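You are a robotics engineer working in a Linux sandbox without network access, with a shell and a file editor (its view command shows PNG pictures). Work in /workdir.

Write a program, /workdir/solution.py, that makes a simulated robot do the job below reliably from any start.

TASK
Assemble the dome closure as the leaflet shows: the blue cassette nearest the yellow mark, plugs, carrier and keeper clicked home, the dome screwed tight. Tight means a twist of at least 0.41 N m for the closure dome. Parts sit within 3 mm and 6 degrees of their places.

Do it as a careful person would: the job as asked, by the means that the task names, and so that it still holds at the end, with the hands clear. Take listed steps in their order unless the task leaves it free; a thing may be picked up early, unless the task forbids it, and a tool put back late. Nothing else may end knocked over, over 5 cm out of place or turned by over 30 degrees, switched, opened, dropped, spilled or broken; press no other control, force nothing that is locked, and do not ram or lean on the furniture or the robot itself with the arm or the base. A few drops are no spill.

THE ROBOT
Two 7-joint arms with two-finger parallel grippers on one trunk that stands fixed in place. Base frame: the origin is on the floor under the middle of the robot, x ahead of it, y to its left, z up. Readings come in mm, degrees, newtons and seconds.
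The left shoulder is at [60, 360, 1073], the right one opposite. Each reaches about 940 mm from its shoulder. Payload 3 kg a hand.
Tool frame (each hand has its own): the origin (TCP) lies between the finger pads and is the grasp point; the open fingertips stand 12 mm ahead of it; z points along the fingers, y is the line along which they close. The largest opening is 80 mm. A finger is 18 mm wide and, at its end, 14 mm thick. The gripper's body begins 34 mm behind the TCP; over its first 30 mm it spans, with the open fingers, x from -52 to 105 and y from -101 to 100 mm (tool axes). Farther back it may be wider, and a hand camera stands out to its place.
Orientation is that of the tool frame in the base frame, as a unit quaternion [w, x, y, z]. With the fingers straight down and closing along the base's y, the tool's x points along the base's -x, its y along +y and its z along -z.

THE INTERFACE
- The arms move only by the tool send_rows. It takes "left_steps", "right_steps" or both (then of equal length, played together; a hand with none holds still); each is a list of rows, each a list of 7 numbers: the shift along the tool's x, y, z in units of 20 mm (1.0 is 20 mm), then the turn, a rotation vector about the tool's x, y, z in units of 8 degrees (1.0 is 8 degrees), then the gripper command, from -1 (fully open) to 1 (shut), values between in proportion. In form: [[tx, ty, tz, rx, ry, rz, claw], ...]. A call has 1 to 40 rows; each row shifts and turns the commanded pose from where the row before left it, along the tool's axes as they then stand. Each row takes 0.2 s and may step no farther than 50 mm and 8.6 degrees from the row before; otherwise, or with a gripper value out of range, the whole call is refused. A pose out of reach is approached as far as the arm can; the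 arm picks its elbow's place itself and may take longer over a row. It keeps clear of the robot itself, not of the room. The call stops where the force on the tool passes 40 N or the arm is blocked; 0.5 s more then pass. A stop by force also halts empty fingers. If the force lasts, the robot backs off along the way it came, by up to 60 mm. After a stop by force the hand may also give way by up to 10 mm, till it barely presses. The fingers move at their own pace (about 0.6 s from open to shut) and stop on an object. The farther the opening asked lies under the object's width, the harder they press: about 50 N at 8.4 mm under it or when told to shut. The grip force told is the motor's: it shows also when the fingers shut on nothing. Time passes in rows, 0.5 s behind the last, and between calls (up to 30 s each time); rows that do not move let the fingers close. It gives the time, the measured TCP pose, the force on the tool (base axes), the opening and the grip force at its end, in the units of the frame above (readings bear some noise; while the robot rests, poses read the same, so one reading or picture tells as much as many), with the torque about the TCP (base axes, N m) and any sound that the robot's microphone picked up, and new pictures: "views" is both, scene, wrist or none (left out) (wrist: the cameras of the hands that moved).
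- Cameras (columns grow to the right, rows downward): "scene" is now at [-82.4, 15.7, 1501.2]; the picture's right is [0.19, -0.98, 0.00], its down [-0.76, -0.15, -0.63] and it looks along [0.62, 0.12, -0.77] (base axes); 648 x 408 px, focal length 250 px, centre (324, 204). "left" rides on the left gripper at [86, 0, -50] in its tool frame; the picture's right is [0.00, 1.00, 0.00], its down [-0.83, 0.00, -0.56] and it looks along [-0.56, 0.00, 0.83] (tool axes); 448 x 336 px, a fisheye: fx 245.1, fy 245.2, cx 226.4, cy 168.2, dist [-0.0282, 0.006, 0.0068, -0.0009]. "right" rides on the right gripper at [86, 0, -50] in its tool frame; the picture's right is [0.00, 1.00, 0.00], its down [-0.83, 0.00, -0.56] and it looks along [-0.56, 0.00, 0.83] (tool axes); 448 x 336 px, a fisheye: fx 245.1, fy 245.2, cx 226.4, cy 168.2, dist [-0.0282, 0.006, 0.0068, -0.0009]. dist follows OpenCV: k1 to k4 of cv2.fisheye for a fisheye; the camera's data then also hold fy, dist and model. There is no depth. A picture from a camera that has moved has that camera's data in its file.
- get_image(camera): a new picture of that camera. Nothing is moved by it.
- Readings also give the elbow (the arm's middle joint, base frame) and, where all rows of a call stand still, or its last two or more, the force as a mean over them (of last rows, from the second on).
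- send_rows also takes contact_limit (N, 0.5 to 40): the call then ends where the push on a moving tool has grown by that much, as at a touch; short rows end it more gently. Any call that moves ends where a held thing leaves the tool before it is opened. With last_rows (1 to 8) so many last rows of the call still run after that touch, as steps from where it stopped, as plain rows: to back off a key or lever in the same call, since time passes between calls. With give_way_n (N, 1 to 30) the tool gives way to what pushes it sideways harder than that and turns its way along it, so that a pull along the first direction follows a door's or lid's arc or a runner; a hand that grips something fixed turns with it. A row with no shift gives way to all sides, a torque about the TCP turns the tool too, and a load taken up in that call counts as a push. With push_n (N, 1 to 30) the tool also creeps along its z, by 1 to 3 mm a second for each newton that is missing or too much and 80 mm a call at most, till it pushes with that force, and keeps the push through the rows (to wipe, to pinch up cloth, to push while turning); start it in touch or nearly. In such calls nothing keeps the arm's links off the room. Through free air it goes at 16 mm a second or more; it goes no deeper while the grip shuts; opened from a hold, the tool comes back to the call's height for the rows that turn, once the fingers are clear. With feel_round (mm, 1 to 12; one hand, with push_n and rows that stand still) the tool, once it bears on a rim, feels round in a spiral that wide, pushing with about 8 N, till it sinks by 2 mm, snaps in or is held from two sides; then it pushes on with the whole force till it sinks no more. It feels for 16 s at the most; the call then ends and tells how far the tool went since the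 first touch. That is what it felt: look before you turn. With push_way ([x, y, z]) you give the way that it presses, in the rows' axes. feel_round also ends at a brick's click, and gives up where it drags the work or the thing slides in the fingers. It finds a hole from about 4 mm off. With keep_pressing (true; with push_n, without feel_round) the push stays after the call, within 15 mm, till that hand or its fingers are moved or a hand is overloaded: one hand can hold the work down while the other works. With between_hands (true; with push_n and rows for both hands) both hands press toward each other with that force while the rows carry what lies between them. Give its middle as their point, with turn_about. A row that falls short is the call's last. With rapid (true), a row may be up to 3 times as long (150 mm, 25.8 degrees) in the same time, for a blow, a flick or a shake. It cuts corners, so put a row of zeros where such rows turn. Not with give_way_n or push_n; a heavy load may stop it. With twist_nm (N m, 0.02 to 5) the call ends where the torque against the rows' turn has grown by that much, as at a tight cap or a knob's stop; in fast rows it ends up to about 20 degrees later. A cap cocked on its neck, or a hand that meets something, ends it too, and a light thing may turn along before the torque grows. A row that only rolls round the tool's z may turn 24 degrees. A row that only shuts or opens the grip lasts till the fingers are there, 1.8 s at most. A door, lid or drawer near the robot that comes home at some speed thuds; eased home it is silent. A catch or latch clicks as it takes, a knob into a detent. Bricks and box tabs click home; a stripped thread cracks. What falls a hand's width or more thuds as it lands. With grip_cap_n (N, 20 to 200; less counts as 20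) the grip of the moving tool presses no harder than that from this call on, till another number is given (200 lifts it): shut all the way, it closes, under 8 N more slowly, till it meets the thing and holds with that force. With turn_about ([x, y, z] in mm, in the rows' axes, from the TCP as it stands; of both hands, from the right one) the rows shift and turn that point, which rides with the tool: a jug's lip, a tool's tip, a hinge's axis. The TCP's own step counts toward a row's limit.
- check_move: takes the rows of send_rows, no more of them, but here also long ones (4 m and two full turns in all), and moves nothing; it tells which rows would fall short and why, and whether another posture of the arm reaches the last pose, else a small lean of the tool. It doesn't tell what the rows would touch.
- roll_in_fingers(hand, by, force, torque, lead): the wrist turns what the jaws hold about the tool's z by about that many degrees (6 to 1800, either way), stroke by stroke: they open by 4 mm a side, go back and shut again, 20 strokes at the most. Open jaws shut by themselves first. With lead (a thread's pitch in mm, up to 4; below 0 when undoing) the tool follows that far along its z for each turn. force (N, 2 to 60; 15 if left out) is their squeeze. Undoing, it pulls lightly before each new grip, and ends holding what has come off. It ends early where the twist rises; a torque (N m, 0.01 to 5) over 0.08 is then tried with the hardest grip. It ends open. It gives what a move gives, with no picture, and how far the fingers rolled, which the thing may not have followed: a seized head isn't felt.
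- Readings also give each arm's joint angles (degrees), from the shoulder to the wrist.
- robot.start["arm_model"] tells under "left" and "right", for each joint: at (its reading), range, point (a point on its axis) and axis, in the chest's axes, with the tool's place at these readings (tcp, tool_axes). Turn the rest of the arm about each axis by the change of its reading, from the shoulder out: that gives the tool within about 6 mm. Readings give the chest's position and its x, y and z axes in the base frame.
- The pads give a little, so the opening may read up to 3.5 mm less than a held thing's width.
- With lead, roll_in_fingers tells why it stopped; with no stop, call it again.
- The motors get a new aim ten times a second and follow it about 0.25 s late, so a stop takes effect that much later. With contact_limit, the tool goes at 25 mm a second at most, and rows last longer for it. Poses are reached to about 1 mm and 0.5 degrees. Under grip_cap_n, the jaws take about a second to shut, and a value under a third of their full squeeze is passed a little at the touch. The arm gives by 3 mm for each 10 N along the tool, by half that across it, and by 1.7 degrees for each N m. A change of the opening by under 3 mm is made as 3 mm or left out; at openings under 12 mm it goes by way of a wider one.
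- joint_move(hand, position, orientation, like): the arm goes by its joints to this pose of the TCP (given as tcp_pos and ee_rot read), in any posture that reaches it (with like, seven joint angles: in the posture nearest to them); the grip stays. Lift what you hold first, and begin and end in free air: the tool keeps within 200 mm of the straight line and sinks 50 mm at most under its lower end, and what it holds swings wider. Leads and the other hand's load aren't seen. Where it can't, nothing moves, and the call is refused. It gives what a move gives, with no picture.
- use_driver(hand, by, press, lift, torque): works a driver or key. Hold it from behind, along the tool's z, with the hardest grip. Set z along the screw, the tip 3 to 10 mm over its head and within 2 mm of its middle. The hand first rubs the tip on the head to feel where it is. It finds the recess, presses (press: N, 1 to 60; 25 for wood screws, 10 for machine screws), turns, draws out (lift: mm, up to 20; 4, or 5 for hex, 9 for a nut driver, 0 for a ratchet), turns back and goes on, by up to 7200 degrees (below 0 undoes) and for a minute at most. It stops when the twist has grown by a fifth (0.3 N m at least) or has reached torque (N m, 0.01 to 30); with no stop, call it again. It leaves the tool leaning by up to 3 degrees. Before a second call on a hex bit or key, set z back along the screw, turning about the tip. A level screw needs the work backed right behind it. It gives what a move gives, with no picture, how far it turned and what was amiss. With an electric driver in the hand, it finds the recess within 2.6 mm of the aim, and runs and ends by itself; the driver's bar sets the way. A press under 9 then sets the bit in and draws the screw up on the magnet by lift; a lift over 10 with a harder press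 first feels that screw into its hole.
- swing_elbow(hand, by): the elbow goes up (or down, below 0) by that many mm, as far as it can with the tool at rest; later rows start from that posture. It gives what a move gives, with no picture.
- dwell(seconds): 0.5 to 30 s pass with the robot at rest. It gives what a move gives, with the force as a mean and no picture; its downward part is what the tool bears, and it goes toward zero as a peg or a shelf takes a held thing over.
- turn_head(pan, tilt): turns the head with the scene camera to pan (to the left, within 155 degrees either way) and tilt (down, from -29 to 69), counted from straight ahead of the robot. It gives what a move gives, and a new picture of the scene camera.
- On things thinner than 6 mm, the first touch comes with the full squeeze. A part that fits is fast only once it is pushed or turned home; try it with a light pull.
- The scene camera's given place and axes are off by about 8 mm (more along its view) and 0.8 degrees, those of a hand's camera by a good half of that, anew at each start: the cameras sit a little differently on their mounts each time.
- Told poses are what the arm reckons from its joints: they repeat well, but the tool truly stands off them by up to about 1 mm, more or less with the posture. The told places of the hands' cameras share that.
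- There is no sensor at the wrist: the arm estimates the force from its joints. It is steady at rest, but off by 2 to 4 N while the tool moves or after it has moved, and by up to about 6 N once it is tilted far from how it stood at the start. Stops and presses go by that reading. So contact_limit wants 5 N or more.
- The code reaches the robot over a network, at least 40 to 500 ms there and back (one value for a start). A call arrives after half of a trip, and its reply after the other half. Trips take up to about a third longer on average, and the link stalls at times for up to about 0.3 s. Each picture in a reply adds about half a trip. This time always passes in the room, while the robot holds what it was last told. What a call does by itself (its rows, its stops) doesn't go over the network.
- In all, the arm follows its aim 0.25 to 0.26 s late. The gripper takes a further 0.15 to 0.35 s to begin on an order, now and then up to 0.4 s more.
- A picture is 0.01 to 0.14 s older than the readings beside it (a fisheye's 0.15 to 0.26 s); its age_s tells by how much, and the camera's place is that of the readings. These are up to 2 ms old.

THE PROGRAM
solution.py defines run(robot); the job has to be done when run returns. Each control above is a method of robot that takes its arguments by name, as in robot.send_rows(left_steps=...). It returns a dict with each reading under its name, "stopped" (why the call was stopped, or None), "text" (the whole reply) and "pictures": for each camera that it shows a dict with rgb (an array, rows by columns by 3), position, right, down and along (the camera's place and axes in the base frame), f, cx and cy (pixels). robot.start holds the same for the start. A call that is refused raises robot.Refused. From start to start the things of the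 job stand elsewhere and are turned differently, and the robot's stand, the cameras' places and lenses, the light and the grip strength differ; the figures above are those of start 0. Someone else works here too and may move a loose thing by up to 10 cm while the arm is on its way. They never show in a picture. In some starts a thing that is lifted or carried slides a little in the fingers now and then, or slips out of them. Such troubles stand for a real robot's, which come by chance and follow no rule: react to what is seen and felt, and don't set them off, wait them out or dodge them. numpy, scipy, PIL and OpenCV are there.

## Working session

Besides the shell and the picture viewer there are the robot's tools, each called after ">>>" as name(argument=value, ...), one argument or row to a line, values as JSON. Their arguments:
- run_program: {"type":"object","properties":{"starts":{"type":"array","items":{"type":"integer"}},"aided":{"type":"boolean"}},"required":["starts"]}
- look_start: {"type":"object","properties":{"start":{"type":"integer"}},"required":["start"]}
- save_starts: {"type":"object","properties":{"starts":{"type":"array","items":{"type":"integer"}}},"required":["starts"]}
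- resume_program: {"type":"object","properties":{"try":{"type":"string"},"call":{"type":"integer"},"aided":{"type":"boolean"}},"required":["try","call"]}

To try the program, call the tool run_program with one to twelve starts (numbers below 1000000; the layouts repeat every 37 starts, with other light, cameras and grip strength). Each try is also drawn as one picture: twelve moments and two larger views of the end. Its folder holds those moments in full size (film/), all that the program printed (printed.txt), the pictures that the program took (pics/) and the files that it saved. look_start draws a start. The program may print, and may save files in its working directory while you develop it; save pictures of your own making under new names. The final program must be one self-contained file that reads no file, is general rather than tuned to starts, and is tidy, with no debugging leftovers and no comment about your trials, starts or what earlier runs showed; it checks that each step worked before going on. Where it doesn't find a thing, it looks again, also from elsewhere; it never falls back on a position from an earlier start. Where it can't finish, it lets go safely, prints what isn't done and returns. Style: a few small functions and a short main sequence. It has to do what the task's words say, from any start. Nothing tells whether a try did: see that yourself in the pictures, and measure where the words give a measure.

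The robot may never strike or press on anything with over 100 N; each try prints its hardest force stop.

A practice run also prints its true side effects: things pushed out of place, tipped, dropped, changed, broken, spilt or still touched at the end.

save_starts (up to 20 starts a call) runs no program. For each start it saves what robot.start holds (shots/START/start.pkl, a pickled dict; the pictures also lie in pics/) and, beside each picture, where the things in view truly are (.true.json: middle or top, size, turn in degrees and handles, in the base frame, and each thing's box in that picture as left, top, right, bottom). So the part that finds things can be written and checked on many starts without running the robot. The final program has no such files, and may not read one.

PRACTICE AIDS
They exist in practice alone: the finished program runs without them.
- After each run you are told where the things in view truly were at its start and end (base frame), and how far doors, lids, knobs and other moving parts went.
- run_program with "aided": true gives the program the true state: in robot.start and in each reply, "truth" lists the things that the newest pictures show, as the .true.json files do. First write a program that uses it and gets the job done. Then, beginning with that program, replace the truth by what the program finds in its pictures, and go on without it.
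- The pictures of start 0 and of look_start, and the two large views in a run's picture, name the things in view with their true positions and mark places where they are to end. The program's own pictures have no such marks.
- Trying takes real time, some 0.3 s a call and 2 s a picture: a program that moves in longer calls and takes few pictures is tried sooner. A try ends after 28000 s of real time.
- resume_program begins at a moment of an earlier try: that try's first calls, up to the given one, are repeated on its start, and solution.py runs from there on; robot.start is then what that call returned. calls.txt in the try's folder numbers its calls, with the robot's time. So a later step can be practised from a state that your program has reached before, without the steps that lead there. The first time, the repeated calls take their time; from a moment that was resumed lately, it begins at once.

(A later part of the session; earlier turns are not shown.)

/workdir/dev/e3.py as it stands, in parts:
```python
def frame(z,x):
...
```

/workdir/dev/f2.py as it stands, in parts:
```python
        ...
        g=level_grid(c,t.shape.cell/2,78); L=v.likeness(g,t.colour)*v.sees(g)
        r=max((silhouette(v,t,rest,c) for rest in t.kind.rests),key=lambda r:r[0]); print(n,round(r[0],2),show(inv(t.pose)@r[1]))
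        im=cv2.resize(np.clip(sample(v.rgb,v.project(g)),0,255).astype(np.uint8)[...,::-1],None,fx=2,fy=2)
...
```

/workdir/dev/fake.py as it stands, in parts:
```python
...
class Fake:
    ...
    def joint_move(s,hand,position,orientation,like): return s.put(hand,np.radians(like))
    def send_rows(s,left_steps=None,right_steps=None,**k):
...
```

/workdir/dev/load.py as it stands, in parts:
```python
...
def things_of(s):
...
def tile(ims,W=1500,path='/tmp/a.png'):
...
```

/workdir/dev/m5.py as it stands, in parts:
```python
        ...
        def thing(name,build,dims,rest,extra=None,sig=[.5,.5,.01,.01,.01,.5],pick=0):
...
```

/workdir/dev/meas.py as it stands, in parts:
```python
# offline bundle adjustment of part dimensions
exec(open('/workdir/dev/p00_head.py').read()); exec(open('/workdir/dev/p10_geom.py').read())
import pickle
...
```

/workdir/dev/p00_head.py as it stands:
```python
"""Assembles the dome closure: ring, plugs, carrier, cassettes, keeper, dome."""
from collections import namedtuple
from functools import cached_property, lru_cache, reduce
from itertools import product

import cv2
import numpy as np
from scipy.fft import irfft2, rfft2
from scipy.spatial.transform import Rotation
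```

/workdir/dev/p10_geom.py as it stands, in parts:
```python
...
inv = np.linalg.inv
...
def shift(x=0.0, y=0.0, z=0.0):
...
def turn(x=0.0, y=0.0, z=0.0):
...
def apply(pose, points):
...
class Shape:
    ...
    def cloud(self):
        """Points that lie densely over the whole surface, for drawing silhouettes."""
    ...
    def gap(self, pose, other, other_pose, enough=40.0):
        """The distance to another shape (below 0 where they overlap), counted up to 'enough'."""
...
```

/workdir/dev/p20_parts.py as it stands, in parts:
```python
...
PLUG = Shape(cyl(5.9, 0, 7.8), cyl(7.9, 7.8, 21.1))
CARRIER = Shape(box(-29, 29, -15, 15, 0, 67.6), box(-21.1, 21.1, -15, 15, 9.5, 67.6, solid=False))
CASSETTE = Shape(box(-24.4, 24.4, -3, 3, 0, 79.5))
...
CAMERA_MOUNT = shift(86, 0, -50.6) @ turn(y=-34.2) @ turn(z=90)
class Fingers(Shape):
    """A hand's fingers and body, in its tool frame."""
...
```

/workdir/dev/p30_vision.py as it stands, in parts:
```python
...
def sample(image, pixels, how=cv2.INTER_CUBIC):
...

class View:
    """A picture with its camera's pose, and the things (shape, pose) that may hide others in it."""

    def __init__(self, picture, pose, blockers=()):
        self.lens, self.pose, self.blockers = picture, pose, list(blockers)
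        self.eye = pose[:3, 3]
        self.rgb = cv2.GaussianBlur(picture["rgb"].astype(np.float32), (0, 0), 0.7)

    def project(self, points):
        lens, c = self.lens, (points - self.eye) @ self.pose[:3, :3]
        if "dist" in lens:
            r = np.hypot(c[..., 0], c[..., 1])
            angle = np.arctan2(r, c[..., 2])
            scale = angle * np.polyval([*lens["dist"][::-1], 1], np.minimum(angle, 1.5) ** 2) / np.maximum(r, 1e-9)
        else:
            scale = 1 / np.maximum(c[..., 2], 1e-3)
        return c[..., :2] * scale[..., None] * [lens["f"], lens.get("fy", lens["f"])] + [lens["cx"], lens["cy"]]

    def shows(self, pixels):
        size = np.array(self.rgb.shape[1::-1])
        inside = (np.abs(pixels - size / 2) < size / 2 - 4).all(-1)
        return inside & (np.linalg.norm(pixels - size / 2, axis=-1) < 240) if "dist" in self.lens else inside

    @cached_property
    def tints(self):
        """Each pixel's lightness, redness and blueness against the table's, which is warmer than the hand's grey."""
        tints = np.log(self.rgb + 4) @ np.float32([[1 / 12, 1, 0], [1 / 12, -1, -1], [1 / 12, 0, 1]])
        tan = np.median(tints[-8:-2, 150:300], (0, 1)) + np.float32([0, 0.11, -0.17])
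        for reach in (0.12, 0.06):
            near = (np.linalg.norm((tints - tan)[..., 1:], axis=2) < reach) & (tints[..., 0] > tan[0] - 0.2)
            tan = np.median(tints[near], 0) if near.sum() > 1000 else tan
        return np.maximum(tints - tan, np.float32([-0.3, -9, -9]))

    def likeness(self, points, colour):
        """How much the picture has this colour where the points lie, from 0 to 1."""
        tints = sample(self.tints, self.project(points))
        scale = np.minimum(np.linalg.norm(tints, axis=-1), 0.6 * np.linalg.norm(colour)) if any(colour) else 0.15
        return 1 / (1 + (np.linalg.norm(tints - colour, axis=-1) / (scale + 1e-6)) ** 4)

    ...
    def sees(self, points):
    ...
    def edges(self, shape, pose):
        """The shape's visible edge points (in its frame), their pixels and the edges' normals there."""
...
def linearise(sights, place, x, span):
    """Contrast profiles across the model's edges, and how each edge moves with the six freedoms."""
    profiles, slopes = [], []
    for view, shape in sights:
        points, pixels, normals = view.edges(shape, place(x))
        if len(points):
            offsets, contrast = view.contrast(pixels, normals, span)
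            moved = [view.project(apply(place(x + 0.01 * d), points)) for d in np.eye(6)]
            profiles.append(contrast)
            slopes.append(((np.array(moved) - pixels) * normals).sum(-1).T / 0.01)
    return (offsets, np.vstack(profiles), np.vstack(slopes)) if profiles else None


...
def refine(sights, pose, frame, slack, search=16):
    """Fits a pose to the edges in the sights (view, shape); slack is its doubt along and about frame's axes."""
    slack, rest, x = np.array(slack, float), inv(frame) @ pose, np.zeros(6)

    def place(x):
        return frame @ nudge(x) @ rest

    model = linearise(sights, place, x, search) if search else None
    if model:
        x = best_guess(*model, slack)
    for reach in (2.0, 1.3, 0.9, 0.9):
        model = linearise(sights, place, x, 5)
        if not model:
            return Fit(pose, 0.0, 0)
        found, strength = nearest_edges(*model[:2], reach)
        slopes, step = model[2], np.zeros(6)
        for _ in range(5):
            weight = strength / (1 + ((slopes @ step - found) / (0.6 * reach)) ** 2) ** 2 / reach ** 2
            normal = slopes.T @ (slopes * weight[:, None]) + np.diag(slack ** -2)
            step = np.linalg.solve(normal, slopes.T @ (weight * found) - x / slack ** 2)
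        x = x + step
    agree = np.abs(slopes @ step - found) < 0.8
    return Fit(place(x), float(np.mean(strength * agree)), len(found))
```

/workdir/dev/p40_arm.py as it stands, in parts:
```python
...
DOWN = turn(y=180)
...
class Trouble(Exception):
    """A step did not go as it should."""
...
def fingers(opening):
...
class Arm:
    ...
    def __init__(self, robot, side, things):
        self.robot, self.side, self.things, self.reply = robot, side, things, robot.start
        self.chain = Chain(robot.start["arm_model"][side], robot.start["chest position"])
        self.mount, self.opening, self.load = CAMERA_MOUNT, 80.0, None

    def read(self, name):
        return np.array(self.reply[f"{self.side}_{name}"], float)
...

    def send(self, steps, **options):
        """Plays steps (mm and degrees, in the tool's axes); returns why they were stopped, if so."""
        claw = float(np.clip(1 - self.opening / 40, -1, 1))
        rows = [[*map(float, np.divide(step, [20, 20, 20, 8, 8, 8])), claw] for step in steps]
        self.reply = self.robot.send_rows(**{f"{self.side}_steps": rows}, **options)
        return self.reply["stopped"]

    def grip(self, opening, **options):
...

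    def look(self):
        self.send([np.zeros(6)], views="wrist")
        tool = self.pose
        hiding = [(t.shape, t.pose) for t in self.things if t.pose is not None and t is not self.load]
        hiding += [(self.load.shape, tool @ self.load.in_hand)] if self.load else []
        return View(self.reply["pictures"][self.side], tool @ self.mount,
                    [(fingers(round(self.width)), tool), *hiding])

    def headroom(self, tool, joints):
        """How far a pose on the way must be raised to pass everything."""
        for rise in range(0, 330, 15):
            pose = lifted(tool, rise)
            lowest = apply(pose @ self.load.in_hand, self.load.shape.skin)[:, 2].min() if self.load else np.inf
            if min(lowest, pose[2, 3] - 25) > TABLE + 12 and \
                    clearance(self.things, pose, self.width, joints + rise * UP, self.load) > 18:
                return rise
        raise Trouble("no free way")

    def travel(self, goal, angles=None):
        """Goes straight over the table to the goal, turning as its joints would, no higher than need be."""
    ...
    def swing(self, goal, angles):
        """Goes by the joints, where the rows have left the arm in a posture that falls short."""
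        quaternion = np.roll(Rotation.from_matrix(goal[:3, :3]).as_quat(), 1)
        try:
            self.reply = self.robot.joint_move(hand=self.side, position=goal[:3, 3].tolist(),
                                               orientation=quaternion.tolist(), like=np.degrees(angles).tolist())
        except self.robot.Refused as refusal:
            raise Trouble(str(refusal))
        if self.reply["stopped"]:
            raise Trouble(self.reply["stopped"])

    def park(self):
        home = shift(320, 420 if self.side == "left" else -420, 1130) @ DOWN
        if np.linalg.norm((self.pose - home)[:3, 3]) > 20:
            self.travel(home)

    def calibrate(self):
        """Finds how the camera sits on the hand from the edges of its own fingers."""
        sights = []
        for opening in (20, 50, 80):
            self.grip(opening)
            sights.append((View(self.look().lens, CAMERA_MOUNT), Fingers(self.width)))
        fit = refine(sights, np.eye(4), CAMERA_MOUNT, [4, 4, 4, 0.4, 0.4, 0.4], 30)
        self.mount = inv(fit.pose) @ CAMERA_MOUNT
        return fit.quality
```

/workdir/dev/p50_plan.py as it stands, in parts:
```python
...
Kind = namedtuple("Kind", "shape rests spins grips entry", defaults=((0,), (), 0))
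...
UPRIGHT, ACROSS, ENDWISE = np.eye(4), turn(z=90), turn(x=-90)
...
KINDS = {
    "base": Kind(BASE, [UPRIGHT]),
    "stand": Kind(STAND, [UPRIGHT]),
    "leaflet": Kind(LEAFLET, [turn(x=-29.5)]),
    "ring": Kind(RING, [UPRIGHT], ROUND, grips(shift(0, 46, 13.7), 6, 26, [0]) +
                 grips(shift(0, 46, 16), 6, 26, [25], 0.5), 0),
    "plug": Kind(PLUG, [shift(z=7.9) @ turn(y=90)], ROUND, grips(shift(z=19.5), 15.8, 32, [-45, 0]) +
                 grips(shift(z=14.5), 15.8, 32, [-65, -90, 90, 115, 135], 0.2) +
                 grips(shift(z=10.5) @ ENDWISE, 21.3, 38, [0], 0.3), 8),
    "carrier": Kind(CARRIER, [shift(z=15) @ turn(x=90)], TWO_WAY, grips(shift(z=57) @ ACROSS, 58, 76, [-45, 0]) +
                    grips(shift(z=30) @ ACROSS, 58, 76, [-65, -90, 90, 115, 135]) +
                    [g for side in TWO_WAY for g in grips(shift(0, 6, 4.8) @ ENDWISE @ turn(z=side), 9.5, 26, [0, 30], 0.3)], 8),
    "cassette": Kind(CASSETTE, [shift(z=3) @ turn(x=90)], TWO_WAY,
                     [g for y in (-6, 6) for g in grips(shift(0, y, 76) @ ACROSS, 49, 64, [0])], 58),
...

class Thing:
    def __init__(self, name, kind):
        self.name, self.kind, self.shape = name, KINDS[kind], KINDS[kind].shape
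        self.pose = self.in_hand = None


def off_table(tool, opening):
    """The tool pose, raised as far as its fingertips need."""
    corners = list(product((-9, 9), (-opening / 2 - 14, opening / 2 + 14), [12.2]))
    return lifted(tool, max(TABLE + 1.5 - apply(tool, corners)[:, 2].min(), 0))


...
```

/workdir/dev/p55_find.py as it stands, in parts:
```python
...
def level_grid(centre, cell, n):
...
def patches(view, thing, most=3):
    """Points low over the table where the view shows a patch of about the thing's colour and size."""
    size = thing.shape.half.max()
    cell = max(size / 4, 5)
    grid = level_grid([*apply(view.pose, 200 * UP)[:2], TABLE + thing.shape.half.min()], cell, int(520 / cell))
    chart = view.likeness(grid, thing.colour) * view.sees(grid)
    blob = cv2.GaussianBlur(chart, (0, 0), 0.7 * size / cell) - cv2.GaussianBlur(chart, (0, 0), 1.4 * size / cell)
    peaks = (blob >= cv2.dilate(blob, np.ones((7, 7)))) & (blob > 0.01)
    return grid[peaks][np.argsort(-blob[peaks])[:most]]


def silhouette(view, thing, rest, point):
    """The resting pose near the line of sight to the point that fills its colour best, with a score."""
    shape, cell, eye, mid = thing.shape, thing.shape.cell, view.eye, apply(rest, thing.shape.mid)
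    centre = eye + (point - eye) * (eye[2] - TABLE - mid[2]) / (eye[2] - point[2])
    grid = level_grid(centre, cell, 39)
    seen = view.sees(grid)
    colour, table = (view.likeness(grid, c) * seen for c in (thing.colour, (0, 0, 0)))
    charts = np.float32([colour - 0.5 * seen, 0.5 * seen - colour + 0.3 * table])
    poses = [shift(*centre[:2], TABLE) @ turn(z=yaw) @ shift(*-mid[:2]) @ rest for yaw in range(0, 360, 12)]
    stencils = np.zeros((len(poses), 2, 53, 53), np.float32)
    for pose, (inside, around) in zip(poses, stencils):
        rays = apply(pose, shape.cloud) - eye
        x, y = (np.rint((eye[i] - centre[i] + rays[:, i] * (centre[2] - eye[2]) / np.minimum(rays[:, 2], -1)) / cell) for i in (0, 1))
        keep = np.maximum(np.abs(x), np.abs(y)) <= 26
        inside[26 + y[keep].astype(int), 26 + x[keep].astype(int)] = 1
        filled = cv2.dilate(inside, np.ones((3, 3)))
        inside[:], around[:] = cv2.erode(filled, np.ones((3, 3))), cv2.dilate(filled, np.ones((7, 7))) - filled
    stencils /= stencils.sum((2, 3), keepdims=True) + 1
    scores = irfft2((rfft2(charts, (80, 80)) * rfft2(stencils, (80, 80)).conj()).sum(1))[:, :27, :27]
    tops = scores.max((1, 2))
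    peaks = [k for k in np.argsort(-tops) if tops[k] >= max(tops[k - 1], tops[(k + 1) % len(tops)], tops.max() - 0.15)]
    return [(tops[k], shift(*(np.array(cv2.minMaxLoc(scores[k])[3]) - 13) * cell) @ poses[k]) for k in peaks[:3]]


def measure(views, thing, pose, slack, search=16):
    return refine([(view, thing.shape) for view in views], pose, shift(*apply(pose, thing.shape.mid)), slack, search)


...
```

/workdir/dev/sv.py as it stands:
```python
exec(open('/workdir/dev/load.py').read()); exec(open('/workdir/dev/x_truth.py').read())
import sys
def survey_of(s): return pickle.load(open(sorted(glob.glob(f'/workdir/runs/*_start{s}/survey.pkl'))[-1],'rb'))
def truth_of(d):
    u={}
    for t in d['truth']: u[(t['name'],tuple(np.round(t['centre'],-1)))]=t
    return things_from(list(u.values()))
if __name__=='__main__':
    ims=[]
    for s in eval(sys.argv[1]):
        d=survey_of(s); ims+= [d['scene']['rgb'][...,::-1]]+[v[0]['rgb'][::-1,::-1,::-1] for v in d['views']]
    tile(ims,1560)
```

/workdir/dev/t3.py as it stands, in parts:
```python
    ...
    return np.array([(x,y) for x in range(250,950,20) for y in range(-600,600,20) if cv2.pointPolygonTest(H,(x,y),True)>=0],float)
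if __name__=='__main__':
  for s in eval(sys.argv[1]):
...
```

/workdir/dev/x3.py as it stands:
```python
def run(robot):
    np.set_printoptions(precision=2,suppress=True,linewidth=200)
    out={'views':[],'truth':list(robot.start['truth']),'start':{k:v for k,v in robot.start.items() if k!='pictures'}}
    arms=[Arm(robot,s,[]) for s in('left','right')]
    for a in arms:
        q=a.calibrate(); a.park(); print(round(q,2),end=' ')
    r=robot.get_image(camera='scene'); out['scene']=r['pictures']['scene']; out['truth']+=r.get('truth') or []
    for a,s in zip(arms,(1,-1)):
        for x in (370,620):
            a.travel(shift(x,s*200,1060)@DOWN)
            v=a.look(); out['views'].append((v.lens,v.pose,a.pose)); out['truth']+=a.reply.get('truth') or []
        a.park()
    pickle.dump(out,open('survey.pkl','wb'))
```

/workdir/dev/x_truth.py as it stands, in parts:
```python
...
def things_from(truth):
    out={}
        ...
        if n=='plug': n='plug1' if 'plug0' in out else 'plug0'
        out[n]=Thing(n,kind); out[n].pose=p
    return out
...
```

```bash
cd /workdir/dev; sed -i 's/r=max((silhouette(v,t,rest,c) for rest in t.kind.rests),key=lambda r:r\[0\]); print(n,round(r\[0\],2),show(inv(t.pose)@r\[1\]))/r=max((silhouette(v,t,rest,c)[0] for rest in t.kind.rests),key=lambda r:r[0]); f=measure([v],t,t.pose,[3,3,.3,.3,.3,3]); print(n,round(r[0],2),show(inv(t.pose)@r[1]),round(f.quality,2),f.count,np.linalg.norm((patches(v,t)-c)[:,:2],axis=1).round())/' f2.py; python f2.py "[(38,'carrier'),(46,'dome'),(48,'dome')]"
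```

```text
carrier 1.02 [-0.6  0.   0.   0.   1.   0. ] 0.64 340 [602. 355. 245.]
dome 0.72 [ 7.6  0.   4.5 -7.1 -7.1 89.8] 0.73 173 [ 22. 758. 357.]
dome 0.61 [ 7.6  0.  19.1 -7.1 -7.1 89.8] 0.63 144 [622.  50. 329.]
dome 0.66 [-33.2   0.    9.7  11.8  11.8  89.4] 0.72 155 [ 30. 563. 350.]
dome 0.72 [-10.6   0.    8.2  -7.1  -7.1  89.8] 0.6 176 [ 32. 334. 396.]
dome 0.5 [-1.3  0.   0.   0.8  0.8 90. ] 0.7 140 [785.  28. 303.]
dome 0.76 [  -3.     0.   111.7 -126.8 -126.8    1.1] 0.57 319 [ 40. 664. 273.]
dome 0.96 [ -7.9   0.  112.4 121.5 121.5  11.7] 0.72 319 [  3. 550. 394.]
dome 0.85 [ -1.8   0.  108.3 121.5 121.5  11.7] 0.66 317 [  5. 254. 381.]
```

View /tmp/a.png

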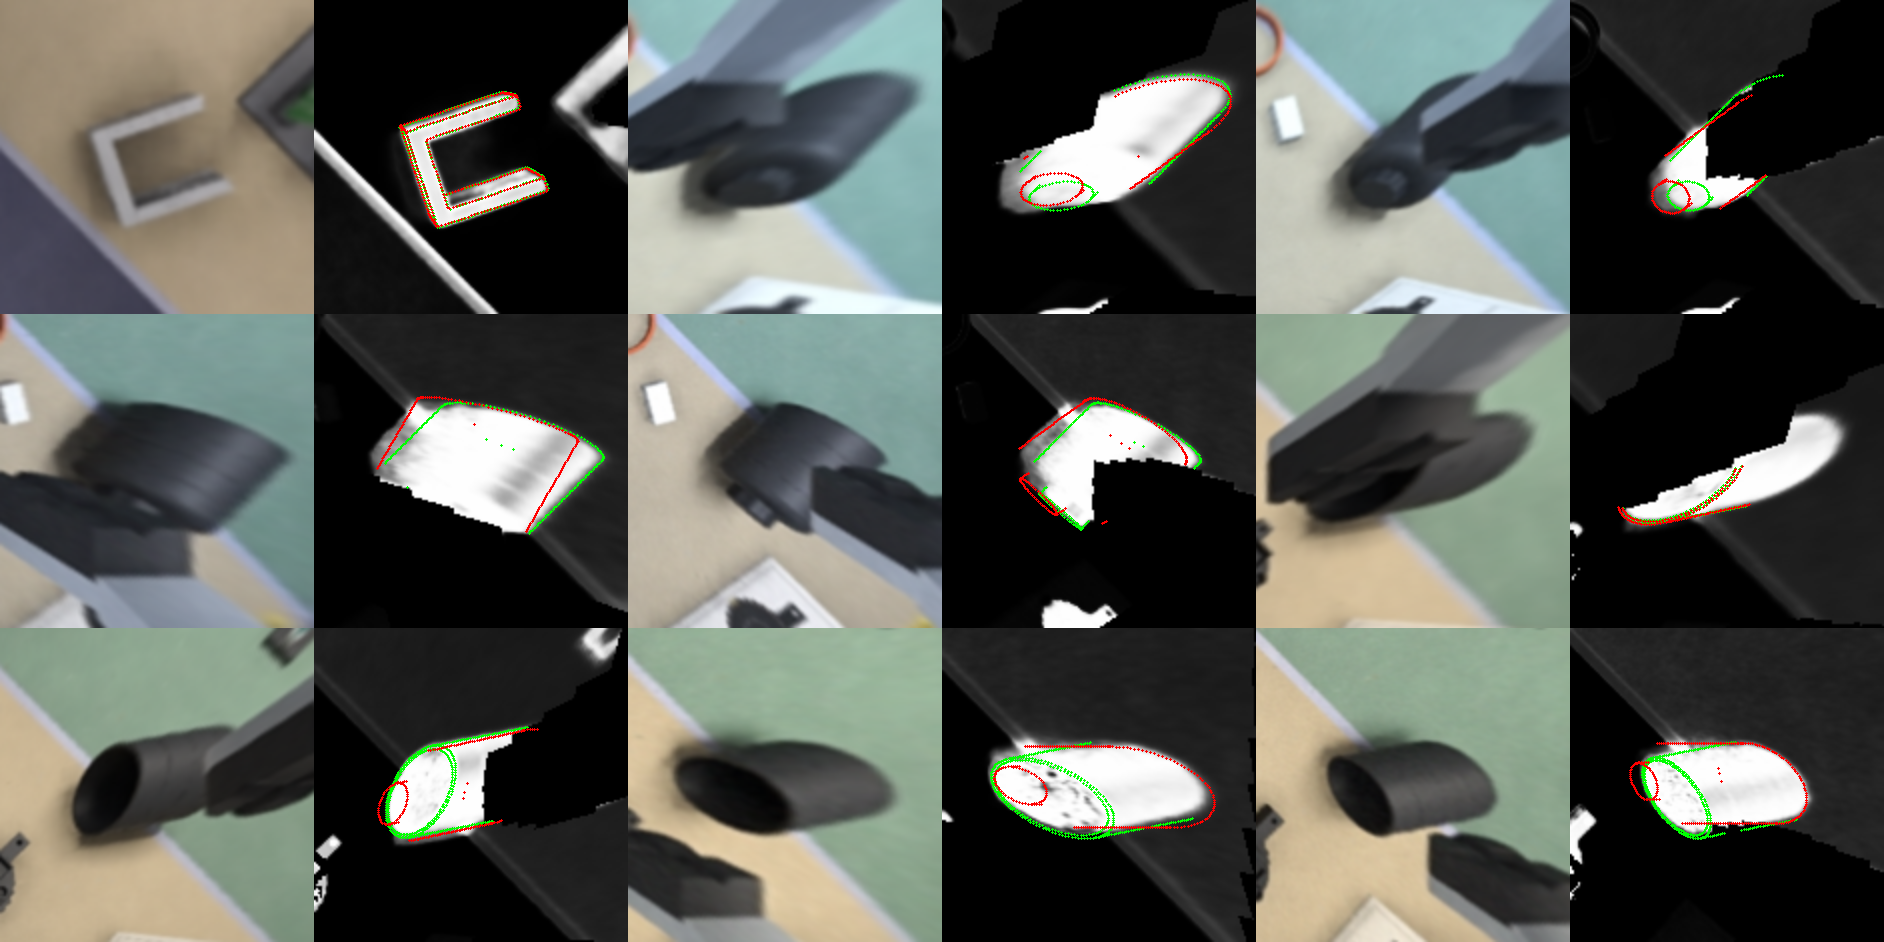

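```bash
cd /workdir/dev; cat > f4.py <<'EOF'
exec(open('/workdir/dev/f1.py').read().split("for s in eval")[0])
ims=[]; cs=[]
for s in range(37,50):
    d=survey_of(s); T=truth_of(d); b=T['base']
    for k,(lens,cam,tool) in enumerate(d['views']):
        if (s,k//2) in((41,1),(44,0)): continue
        v=View(lens,cam,[(fingers(80),tool)])
        g=apply(b.pose,level_grid([0,-50,20],.5,70))
        if not v.sees(g[70:71,70:71]).all(): continue
        t=sample(v.tints,v.project(g)).reshape(-1,3); y=t[t[:,2].argsort()[:100]].mean(0); cs.append(y)
        im=np.clip(sample(v.rgb,v.project(g)),0,255).astype(np.uint8)[...,::-1].copy(); cv2.circle(im,(70,70),2,(0,0,255),-1); ims.append(im)
print(np.percentile(cs,[10,25,50,90],0)); tile(ims,1500)
EOF
python f4.py
```

```text
[[-0.11 -0.   -0.74]
 [-0.09  0.02 -0.68]
 [-0.06  0.04 -0.37]
 [ 0.01  0.08 -0.04]]
```

View /tmp/a.png

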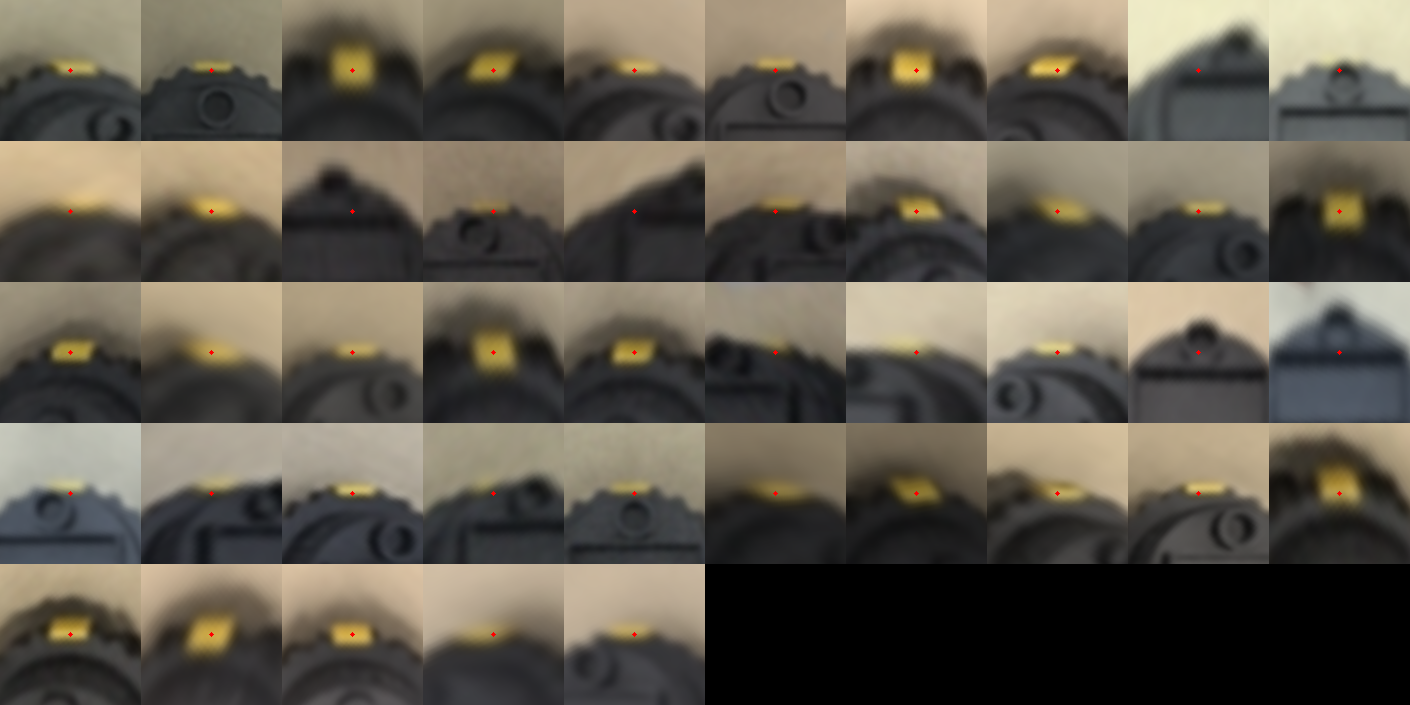

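```bash
cd /workdir/dev; cat > t7.py <<'EOF'
exec(open('t3.py').read().split("if __name__")[0])
def plot(T,W=380):
    im=np.full((W,W,3),255,np.uint8); sc=W/1000
    f=lambda P:np.int32(np.c_[(550-P[:,1])*sc,(1150-P[:,0])*sc])
    for sy in(360,-360):
        c=tuple(f(np.array([[60,sy]]))[0]); cv2.circle(im,c,int(795*sc),(200,200,255),1); cv2.circle(im,c,int(890*sc),(220,220,220),1)
    for n,t in T.items():
        P=apply(t.pose,t.shape.cloud)
        if n=='leaflet': P=P[np.abs(t.shape.cloud[:,1])<3]
        col={'plug':(0,0,255),'ring':(0,128,255),'keep':(200,0,200),'carr':(150,150,0),'leaf':(0,160,0)}.get(n[:4],(0,0,0))
        for p in f(P): cv2.circle(im,tuple(p),0,col,-1)
    return im
if __name__=='__main__':
  ims=[]
  for s in eval(sys.argv[1]):
    T=things_from(things_of(s)); im=plot(T); cv2.putText(im,str(s),(5,20),0,.7,(0,0,0),2); ims.append(im); print(s,'leaflet' in T,end='; ')
  tile(ims,1530)
EOF
python t7.py "[5,6,8,13,14,33,23,24,22,19,7,34]"
```

```text
5 True; 6 False; 8 False; 13 True; 14 False; 33 False; 23 True; 24 False; 22 True; 19 True; 7 True; 34 True; 
```

View /tmp/a.png

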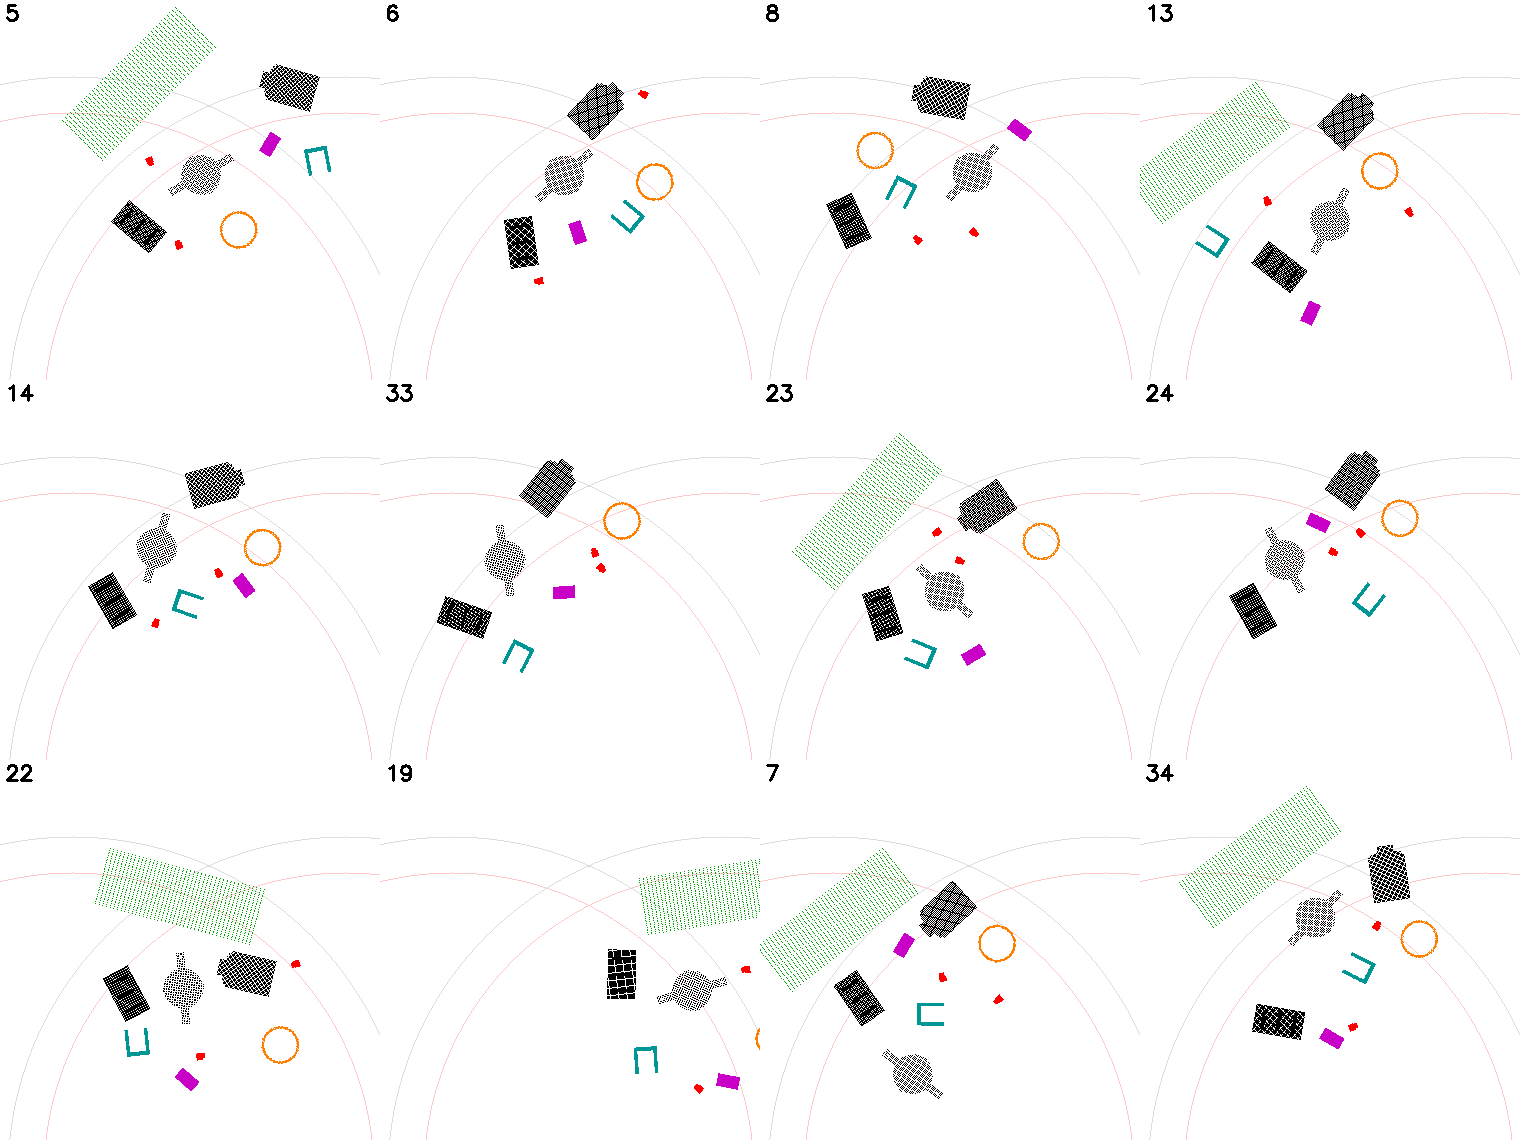

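```bash
cd /workdir/dev; python - <<'EOF'
s=open('p00_head.py').read()
s=s.replace("from functools","from copy import copy\nfrom functools")
open('p00_head.py','w').write(s)

s=open('p30_vision.py').read()
s=s.replace('''    """A picture with its camera's pose, and the things (shape, pose) that may hide others in it."""

    def __init__(self, picture, pose, blockers=()):
        self.lens, self.pose, self.blockers = picture, pose, list(blockers)
        self.eye = pose[:3, 3]
        self.rgb = cv2.GaussianBlur(picture["rgb"].astype(np.float32), (0, 0), 0.7)

    def project(self, points):
        lens, c = self.lens, (points - self.eye) @ self.pose[:3, :3]
        if "dist" in lens:
            r = np.hypot(c[..., 0], c[..., 1])
            angle = np.arctan2(r, c[..., 2])
            scale = angle * np.polyval([*lens["dist"][::-1], 1], np.minimum(angle, 1.5) ** 2) / np.maximum(r, 1e-9)
        else:
            scale = 1 / np.maximum(c[..., 2], 1e-3)
        return c[..., :2] * scale[..., None] * [lens["f"], lens.get("fy", lens["f"])] + [lens["cx"], lens["cy"]]

    def shows(self, pixels):
        size = np.array(self.rgb.shape[1::-1])
        inside = (np.abs(pixels - size / 2) < size / 2 - 4).all(-1)
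        return inside & (np.linalg.norm(pixels - size / 2, axis=-1) < 240) if "dist" in self.lens else inside
''','''    """A hand camera's picture with its pose, and the shapes (with their poses) that may hide things in it."""

    def __init__(self, picture, pose, blockers=()):
        self.lens, self.pose, self.eye, self.blockers = picture, pose, pose[:3, 3], list(blockers)
        self.rgb = cv2.GaussianBlur(picture["rgb"].astype(np.float32), (0, 0), 0.7)
        self.tints = tints(self.rgb)

    def toward(self, thing):
        """This view, with all the other things as blockers."""
        view = copy(self)
        view.blockers = self.blockers + [(t.shape, t.pose) for t in thing.others]
        return view

    def project(self, points):
        lens, c = self.lens, (points - self.eye) @ self.pose[:3, :3]
        r = np.hypot(c[..., 0], c[..., 1])
        angle = np.arctan2(r, c[..., 2])
        scale = angle * np.polyval([*lens["dist"][::-1], 1], np.minimum(angle, 1.5) ** 2) / np.maximum(r, 1e-9)
        return c[..., :2] * scale[..., None] * [lens["f"], lens["fy"]] + [lens["cx"], lens["cy"]]

    def shows(self, pixels):
        middle = np.array(self.rgb.shape[1::-1]) / 2
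        return (np.abs(pixels - middle) < middle - 4).all(-1) & (np.linalg.norm(pixels - middle, axis=-1) < 240)
''')
a=s.index("    @cached_property\n    def tints"); b=s.index("    def likeness")
s=s[:a]+s[b:]
s=s.replace('''class View:''','''def tints(rgb):
    """Each pixel's lightness, redness and blueness against the table's, which is warmer than the hand's grey."""
    values = np.log(rgb + 4) @ np.float32([[1 / 12, 1, 0], [1 / 12, -1, -1], [1 / 12, 0, 1]])
    tan = np.median(values[-8:-2, 150:300], (0, 1)) + np.float32([0, 0.11, -0.17])
    for reach in (0.12, 0.06):
        near = (np.linalg.norm((values - tan)[..., 1:], axis=2) < reach) & (values[..., 0] > tan[0] - 0.2)
        tan = np.median(values[near], 0) if near.sum() > 1000 else tan
    return np.maximum(values - tan, np.float32([-0.3, -9, -9]))


class View:''',1)
s=s.replace('''        tints = sample(self.tints, self.project(points))
        scale = np.minimum(np.linalg.norm(tints, axis=-1), 0.6 * np.linalg.norm(colour)) if any(colour) else 0.15
        return 1 / (1 + (np.linalg.norm(tints - colour, axis=-1) / (scale + 1e-6)) ** 4)''','''        seen = sample(self.tints, self.project(points))
        scale = np.minimum(np.linalg.norm(seen, axis=-1), 0.6 * np.linalg.norm(colour)) if any(colour) else 0.15
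        return 1 / (1 + (np.linalg.norm(seen - colour, axis=-1) / (scale + 1e-6)) ** 4)''')
s=s.replace('''    for view, shape in sights:
        points, pixels, normals = view.edges(shape, place(x))
        if len(points):
            offsets, contrast = view.contrast(pixels, normals, span)
            moved = [view.project(apply(place(x + 0.01 * d), points)) for d in np.eye(6)]''','''    for view, shape, offset in sights:
        points, pixels, normals = view.edges(shape, place(x) @ offset)
        if len(points):
            offsets, contrast = view.contrast(pixels, normals, span)
            moved = [view.project(apply(place(x + 0.01 * d) @ offset, points)) for d in np.eye(6)]''')
s=s.replace("in the sights (view, shape);","in the sights (view, shape, offset);")
open('p30_vision.py','w').write(s)

s=open('p40_arm.py').read()
a=s.index("    def look(self):"); b=s.index("    def headroom")
s=s[:a]+'''    def look(self):
        self.send([np.zeros(6)], views="wrist")
        return View(self.reply["pictures"][self.side], self.pose @ self.mount, [(fingers(round(self.width)), self.pose)])

'''+s[b:]
s=s.replace('''        self.reply = self.robot.send_rows(**{f"{self.side}_steps": rows}, **options)
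        return self.reply["stopped"]
''','''        return self.order(self.robot.send_rows, **{f"{self.side}_steps": rows}, **options)
''')
s=s.replace('''    def send(self, steps''','''    def order(self, control, **arguments):
        """Calls one of the robot's controls; returns why it was stopped, if so."""
        try:
            self.reply = control(**arguments)
        except self.robot.Refused as refusal:
            raise Trouble(str(refusal))
        if self.load:
            self.load.pose = self.pose @ self.load.in_hand
        return self.reply["stopped"]

    def send(self, steps''')
s=s.replace('''        try:
            self.reply = self.robot.joint_move(hand=self.side, position=goal[:3, 3].tolist(),
                                               orientation=quaternion.tolist(), like=np.degrees(angles).tolist())
        except self.robot.Refused as refusal:
            raise Trouble(str(refusal))
        if self.reply["stopped"]:
''','''        if self.order(self.robot.joint_move, hand=self.side, position=goal[:3, 3].tolist(),
                      orientation=quaternion.tolist(), like=np.degrees(angles).tolist()):
''')
s=s.replace('''        self.mount, self.opening, self.load = CAMERA_MOUNT, 80.0, None
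''','''        self.mount, self.opening, self.load = CAMERA_MOUNT, 80.0, None
        self.outward = 1 if side == "left" else -1
''').replace('shift(320, 420 if self.side == "left" else -420, 1130)','shift(300, 460 * self.outward, 1130)')
a=s.index("    def calibrate")
s=s[:a]+'''    def calibrate(self):
        """Finds how the camera sits on the hand from the edges of its own fingers, turning from a busy background."""
        for heading in (0, -50, 50, -100, 100):
            if heading:
                self.travel(shift(450, 300 * self.outward, 1080) @ turn(z=heading) @ DOWN)
            sights = []
            for opening in (20, 50, 80):
                self.grip(opening)
                sights.append((View(self.look().lens, CAMERA_MOUNT), Fingers(self.width), np.eye(4)))
            fit = refine(sights, np.eye(4), CAMERA_MOUNT, [4, 4, 4, 0.4, 0.4, 0.4], 30)
            if fit.quality > 0.66:
                self.mount = inv(fit.pose) @ CAMERA_MOUNT
                return
        raise Trouble(f"the {self.side} camera doesn't show its fingers")
'''
open('p40_arm.py','w').write(s)

s=open('p50_plan.py').read()
a=s.index("class Thing:"); b=s.index("def off_table")
s=s[:a]+'''TAN, BLACK, GREY, WHITE = (0, 0, 0), (-0.27, -0.08, 0.2), (-0.05, -0.09, 0.18), (0.08, -0.07, 0.15)
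RED, ORANGE, GREEN, BLUE = (-0.14, 0.7, 0.07), (-0.12, 0.4, -0.18), (-0.16, -0.5, -0.19), (-0.18, -0.4, 0.55)


class Thing:
    """One of the things on the table; its seat is its assembled pose in the base's frame."""

    def __init__(self, things, name, kind, colour, seat=None):
        self.things, self.name, self.kind, self.colour, self.seat = things, name, KINDS[kind], colour, seat
        self.shape, self.pose, self.in_hand, self.mounted = self.kind.shape, None, None, []
        things.append(self)

    @property
    def others(self):
        return [t for t in self.things if t is not self and t.pose is not None]

    @property
    def middle(self):
        return apply(self.pose, self.shape.mid)

    def put(self, pose):
        self.pose = pose
        for part in self.mounted:
            part.pose = pose @ part.seat


'''+s[b:]
s=s.replace('"cassette": Kind(CASSETTE, [shift(z=3) @ turn(x=90)]','"cassette": Kind(CASSETTE, [shift(z=8), shift(z=3) @ turn(x=90)]')
s=s.replace('"plug": Kind(PLUG, [shift(z=7.9) @ turn(y=90)]','"plug": Kind(PLUG, [shift(z=7.9) @ turn(y=90), UPRIGHT, shift(z=21.1) @ turn(y=180)]')
s=s.replace('"carrier": Kind(CARRIER, [shift(z=15) @ turn(x=90)]','"carrier": Kind(CARRIER, [shift(z=15) @ turn(x=90), UPRIGHT, shift(z=29) @ turn(y=90)]')
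open('p50_plan.py','w').write(s)

s=open('p55_find.py').read()
s=s.replace('''    chart = view.likeness(grid, thing.colour) * view.sees(grid)
    blob = cv2.GaussianBlur(chart, (0, 0), 0.7 * size / cell) - cv2.GaussianBlur(chart, (0, 0), 1.4 * size / cell)
    peaks = (blob >= cv2.dilate(blob, np.ones((7, 7)))) & (blob > 0.01)
''','''    seen = view.sees(grid)
    colour, table = (view.likeness(grid, c) * seen for c in (thing.colour, TAN))
    within, around, on_table = (cv2.GaussianBlur(chart, (0, 0), spread * size / cell)
                                for chart, spread in ((colour, 0.7), (colour, 1.4), (table, 1.4)))
    blob = (within - around) * (0.1 + on_table)
    peaks = (blob >= cv2.dilate(blob, np.ones((7, 7)))) & (blob > 0.003)
''').replace("(thing.colour, (0, 0, 0))","(thing.colour, TAN)")
a=s.index("def measure")
s=s[:a]+'''def measure(views, thing, pose, slack, frame=None, search=16):
    """Fits the thing, with all that is mounted on it, to the views; its slack counts along the base's axes or frame's."""
    parts = [(thing, np.eye(4))] + [(part, part.seat) for part in thing.mounted]
    sights = [(view.toward(part), part.shape, offset) for view in views for part, offset in parts]
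    return refine(sights, pose, shift(*apply(pose, thing.shape.mid)) if frame is None else frame, slack, search)


def merit(fit):
    return fit.quality + 0.15 * np.log(min(fit.count, 400) / 400 + 1e-3)


def find(views, thing):
    """Looks for the thing anywhere on the table in these views; returns whether it is found."""
    guesses = []
    for view in (v.toward(thing) for v in views):
        for point, rest in product(patches(view, thing), thing.kind.rests):
            score, pose = silhouette(view, thing, rest, point)[0]
            guesses += silhouette(view, thing, rest, apply(pose, thing.shape.mid)) if score > 0.3 else []
    best, doubt, tried = (0.0, None), 1.5 + thing.shape.cell, []
    for score, pose in sorted(guesses, key=lambda guess: -guess[0]):
        twins = sum(np.abs(apply(pose, thing.shape.mid + thing.shape.half) - p).max() < 2 * doubt for p in tried)
        if len(tried) < 10 and twins < 2 and 0.4 * score + 0.85 > best[0]:
            tried.append(apply(pose, thing.shape.mid + thing.shape.half))
            fit = measure(views, thing, pose, [doubt, doubt, 0.5, 0.3, 0.3, 5])
            if all(thing.shape.gap(fit.pose, t.shape, t.pose, 0) > -8 for t in thing.others):
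                best = max(best, (0.4 * score + merit(fit), fit), key=lambda b: b[0])
    print(thing.name, np.round(best[0], 2))
    if best[0] > 0.55:
        thing.put(best[1].pose)
    return best[0] > 0.55
'''
open('p55_find.py','w').write(s)

s=open('x_truth.py').read()
s=s.replace("    out={}\n","    out={}; things=[]\n").replace("out[n]=Thing(n,kind)","out[n]=Thing(things,n,kind,COL[n])")
s+='''
COL=dict(leaflet=WHITE,base=BLACK,dome=BLACK,green=GREEN,blue=BLUE,orange=ORANGE,carrier=GREY,ring=ORANGE,keeper=WHITE,plug0=RED,plug1=RED,stand=BLACK)
'''
open('x_truth.py','w').write(s)
s=open('x3.py').read()
s=s.replace("q=a.calibrate(); a.park(); print(round(q,2),end=' ')","a.calibrate(); a.park()").replace("    r=robot.get_image(camera='scene'); out['scene']=r['pictures']['scene']; out['truth']+=r.get('truth') or []\n","")
open('x3.py','w').write(s)
EOF
./build.sh x_log.py x3.py
```

```text
(no output)
```

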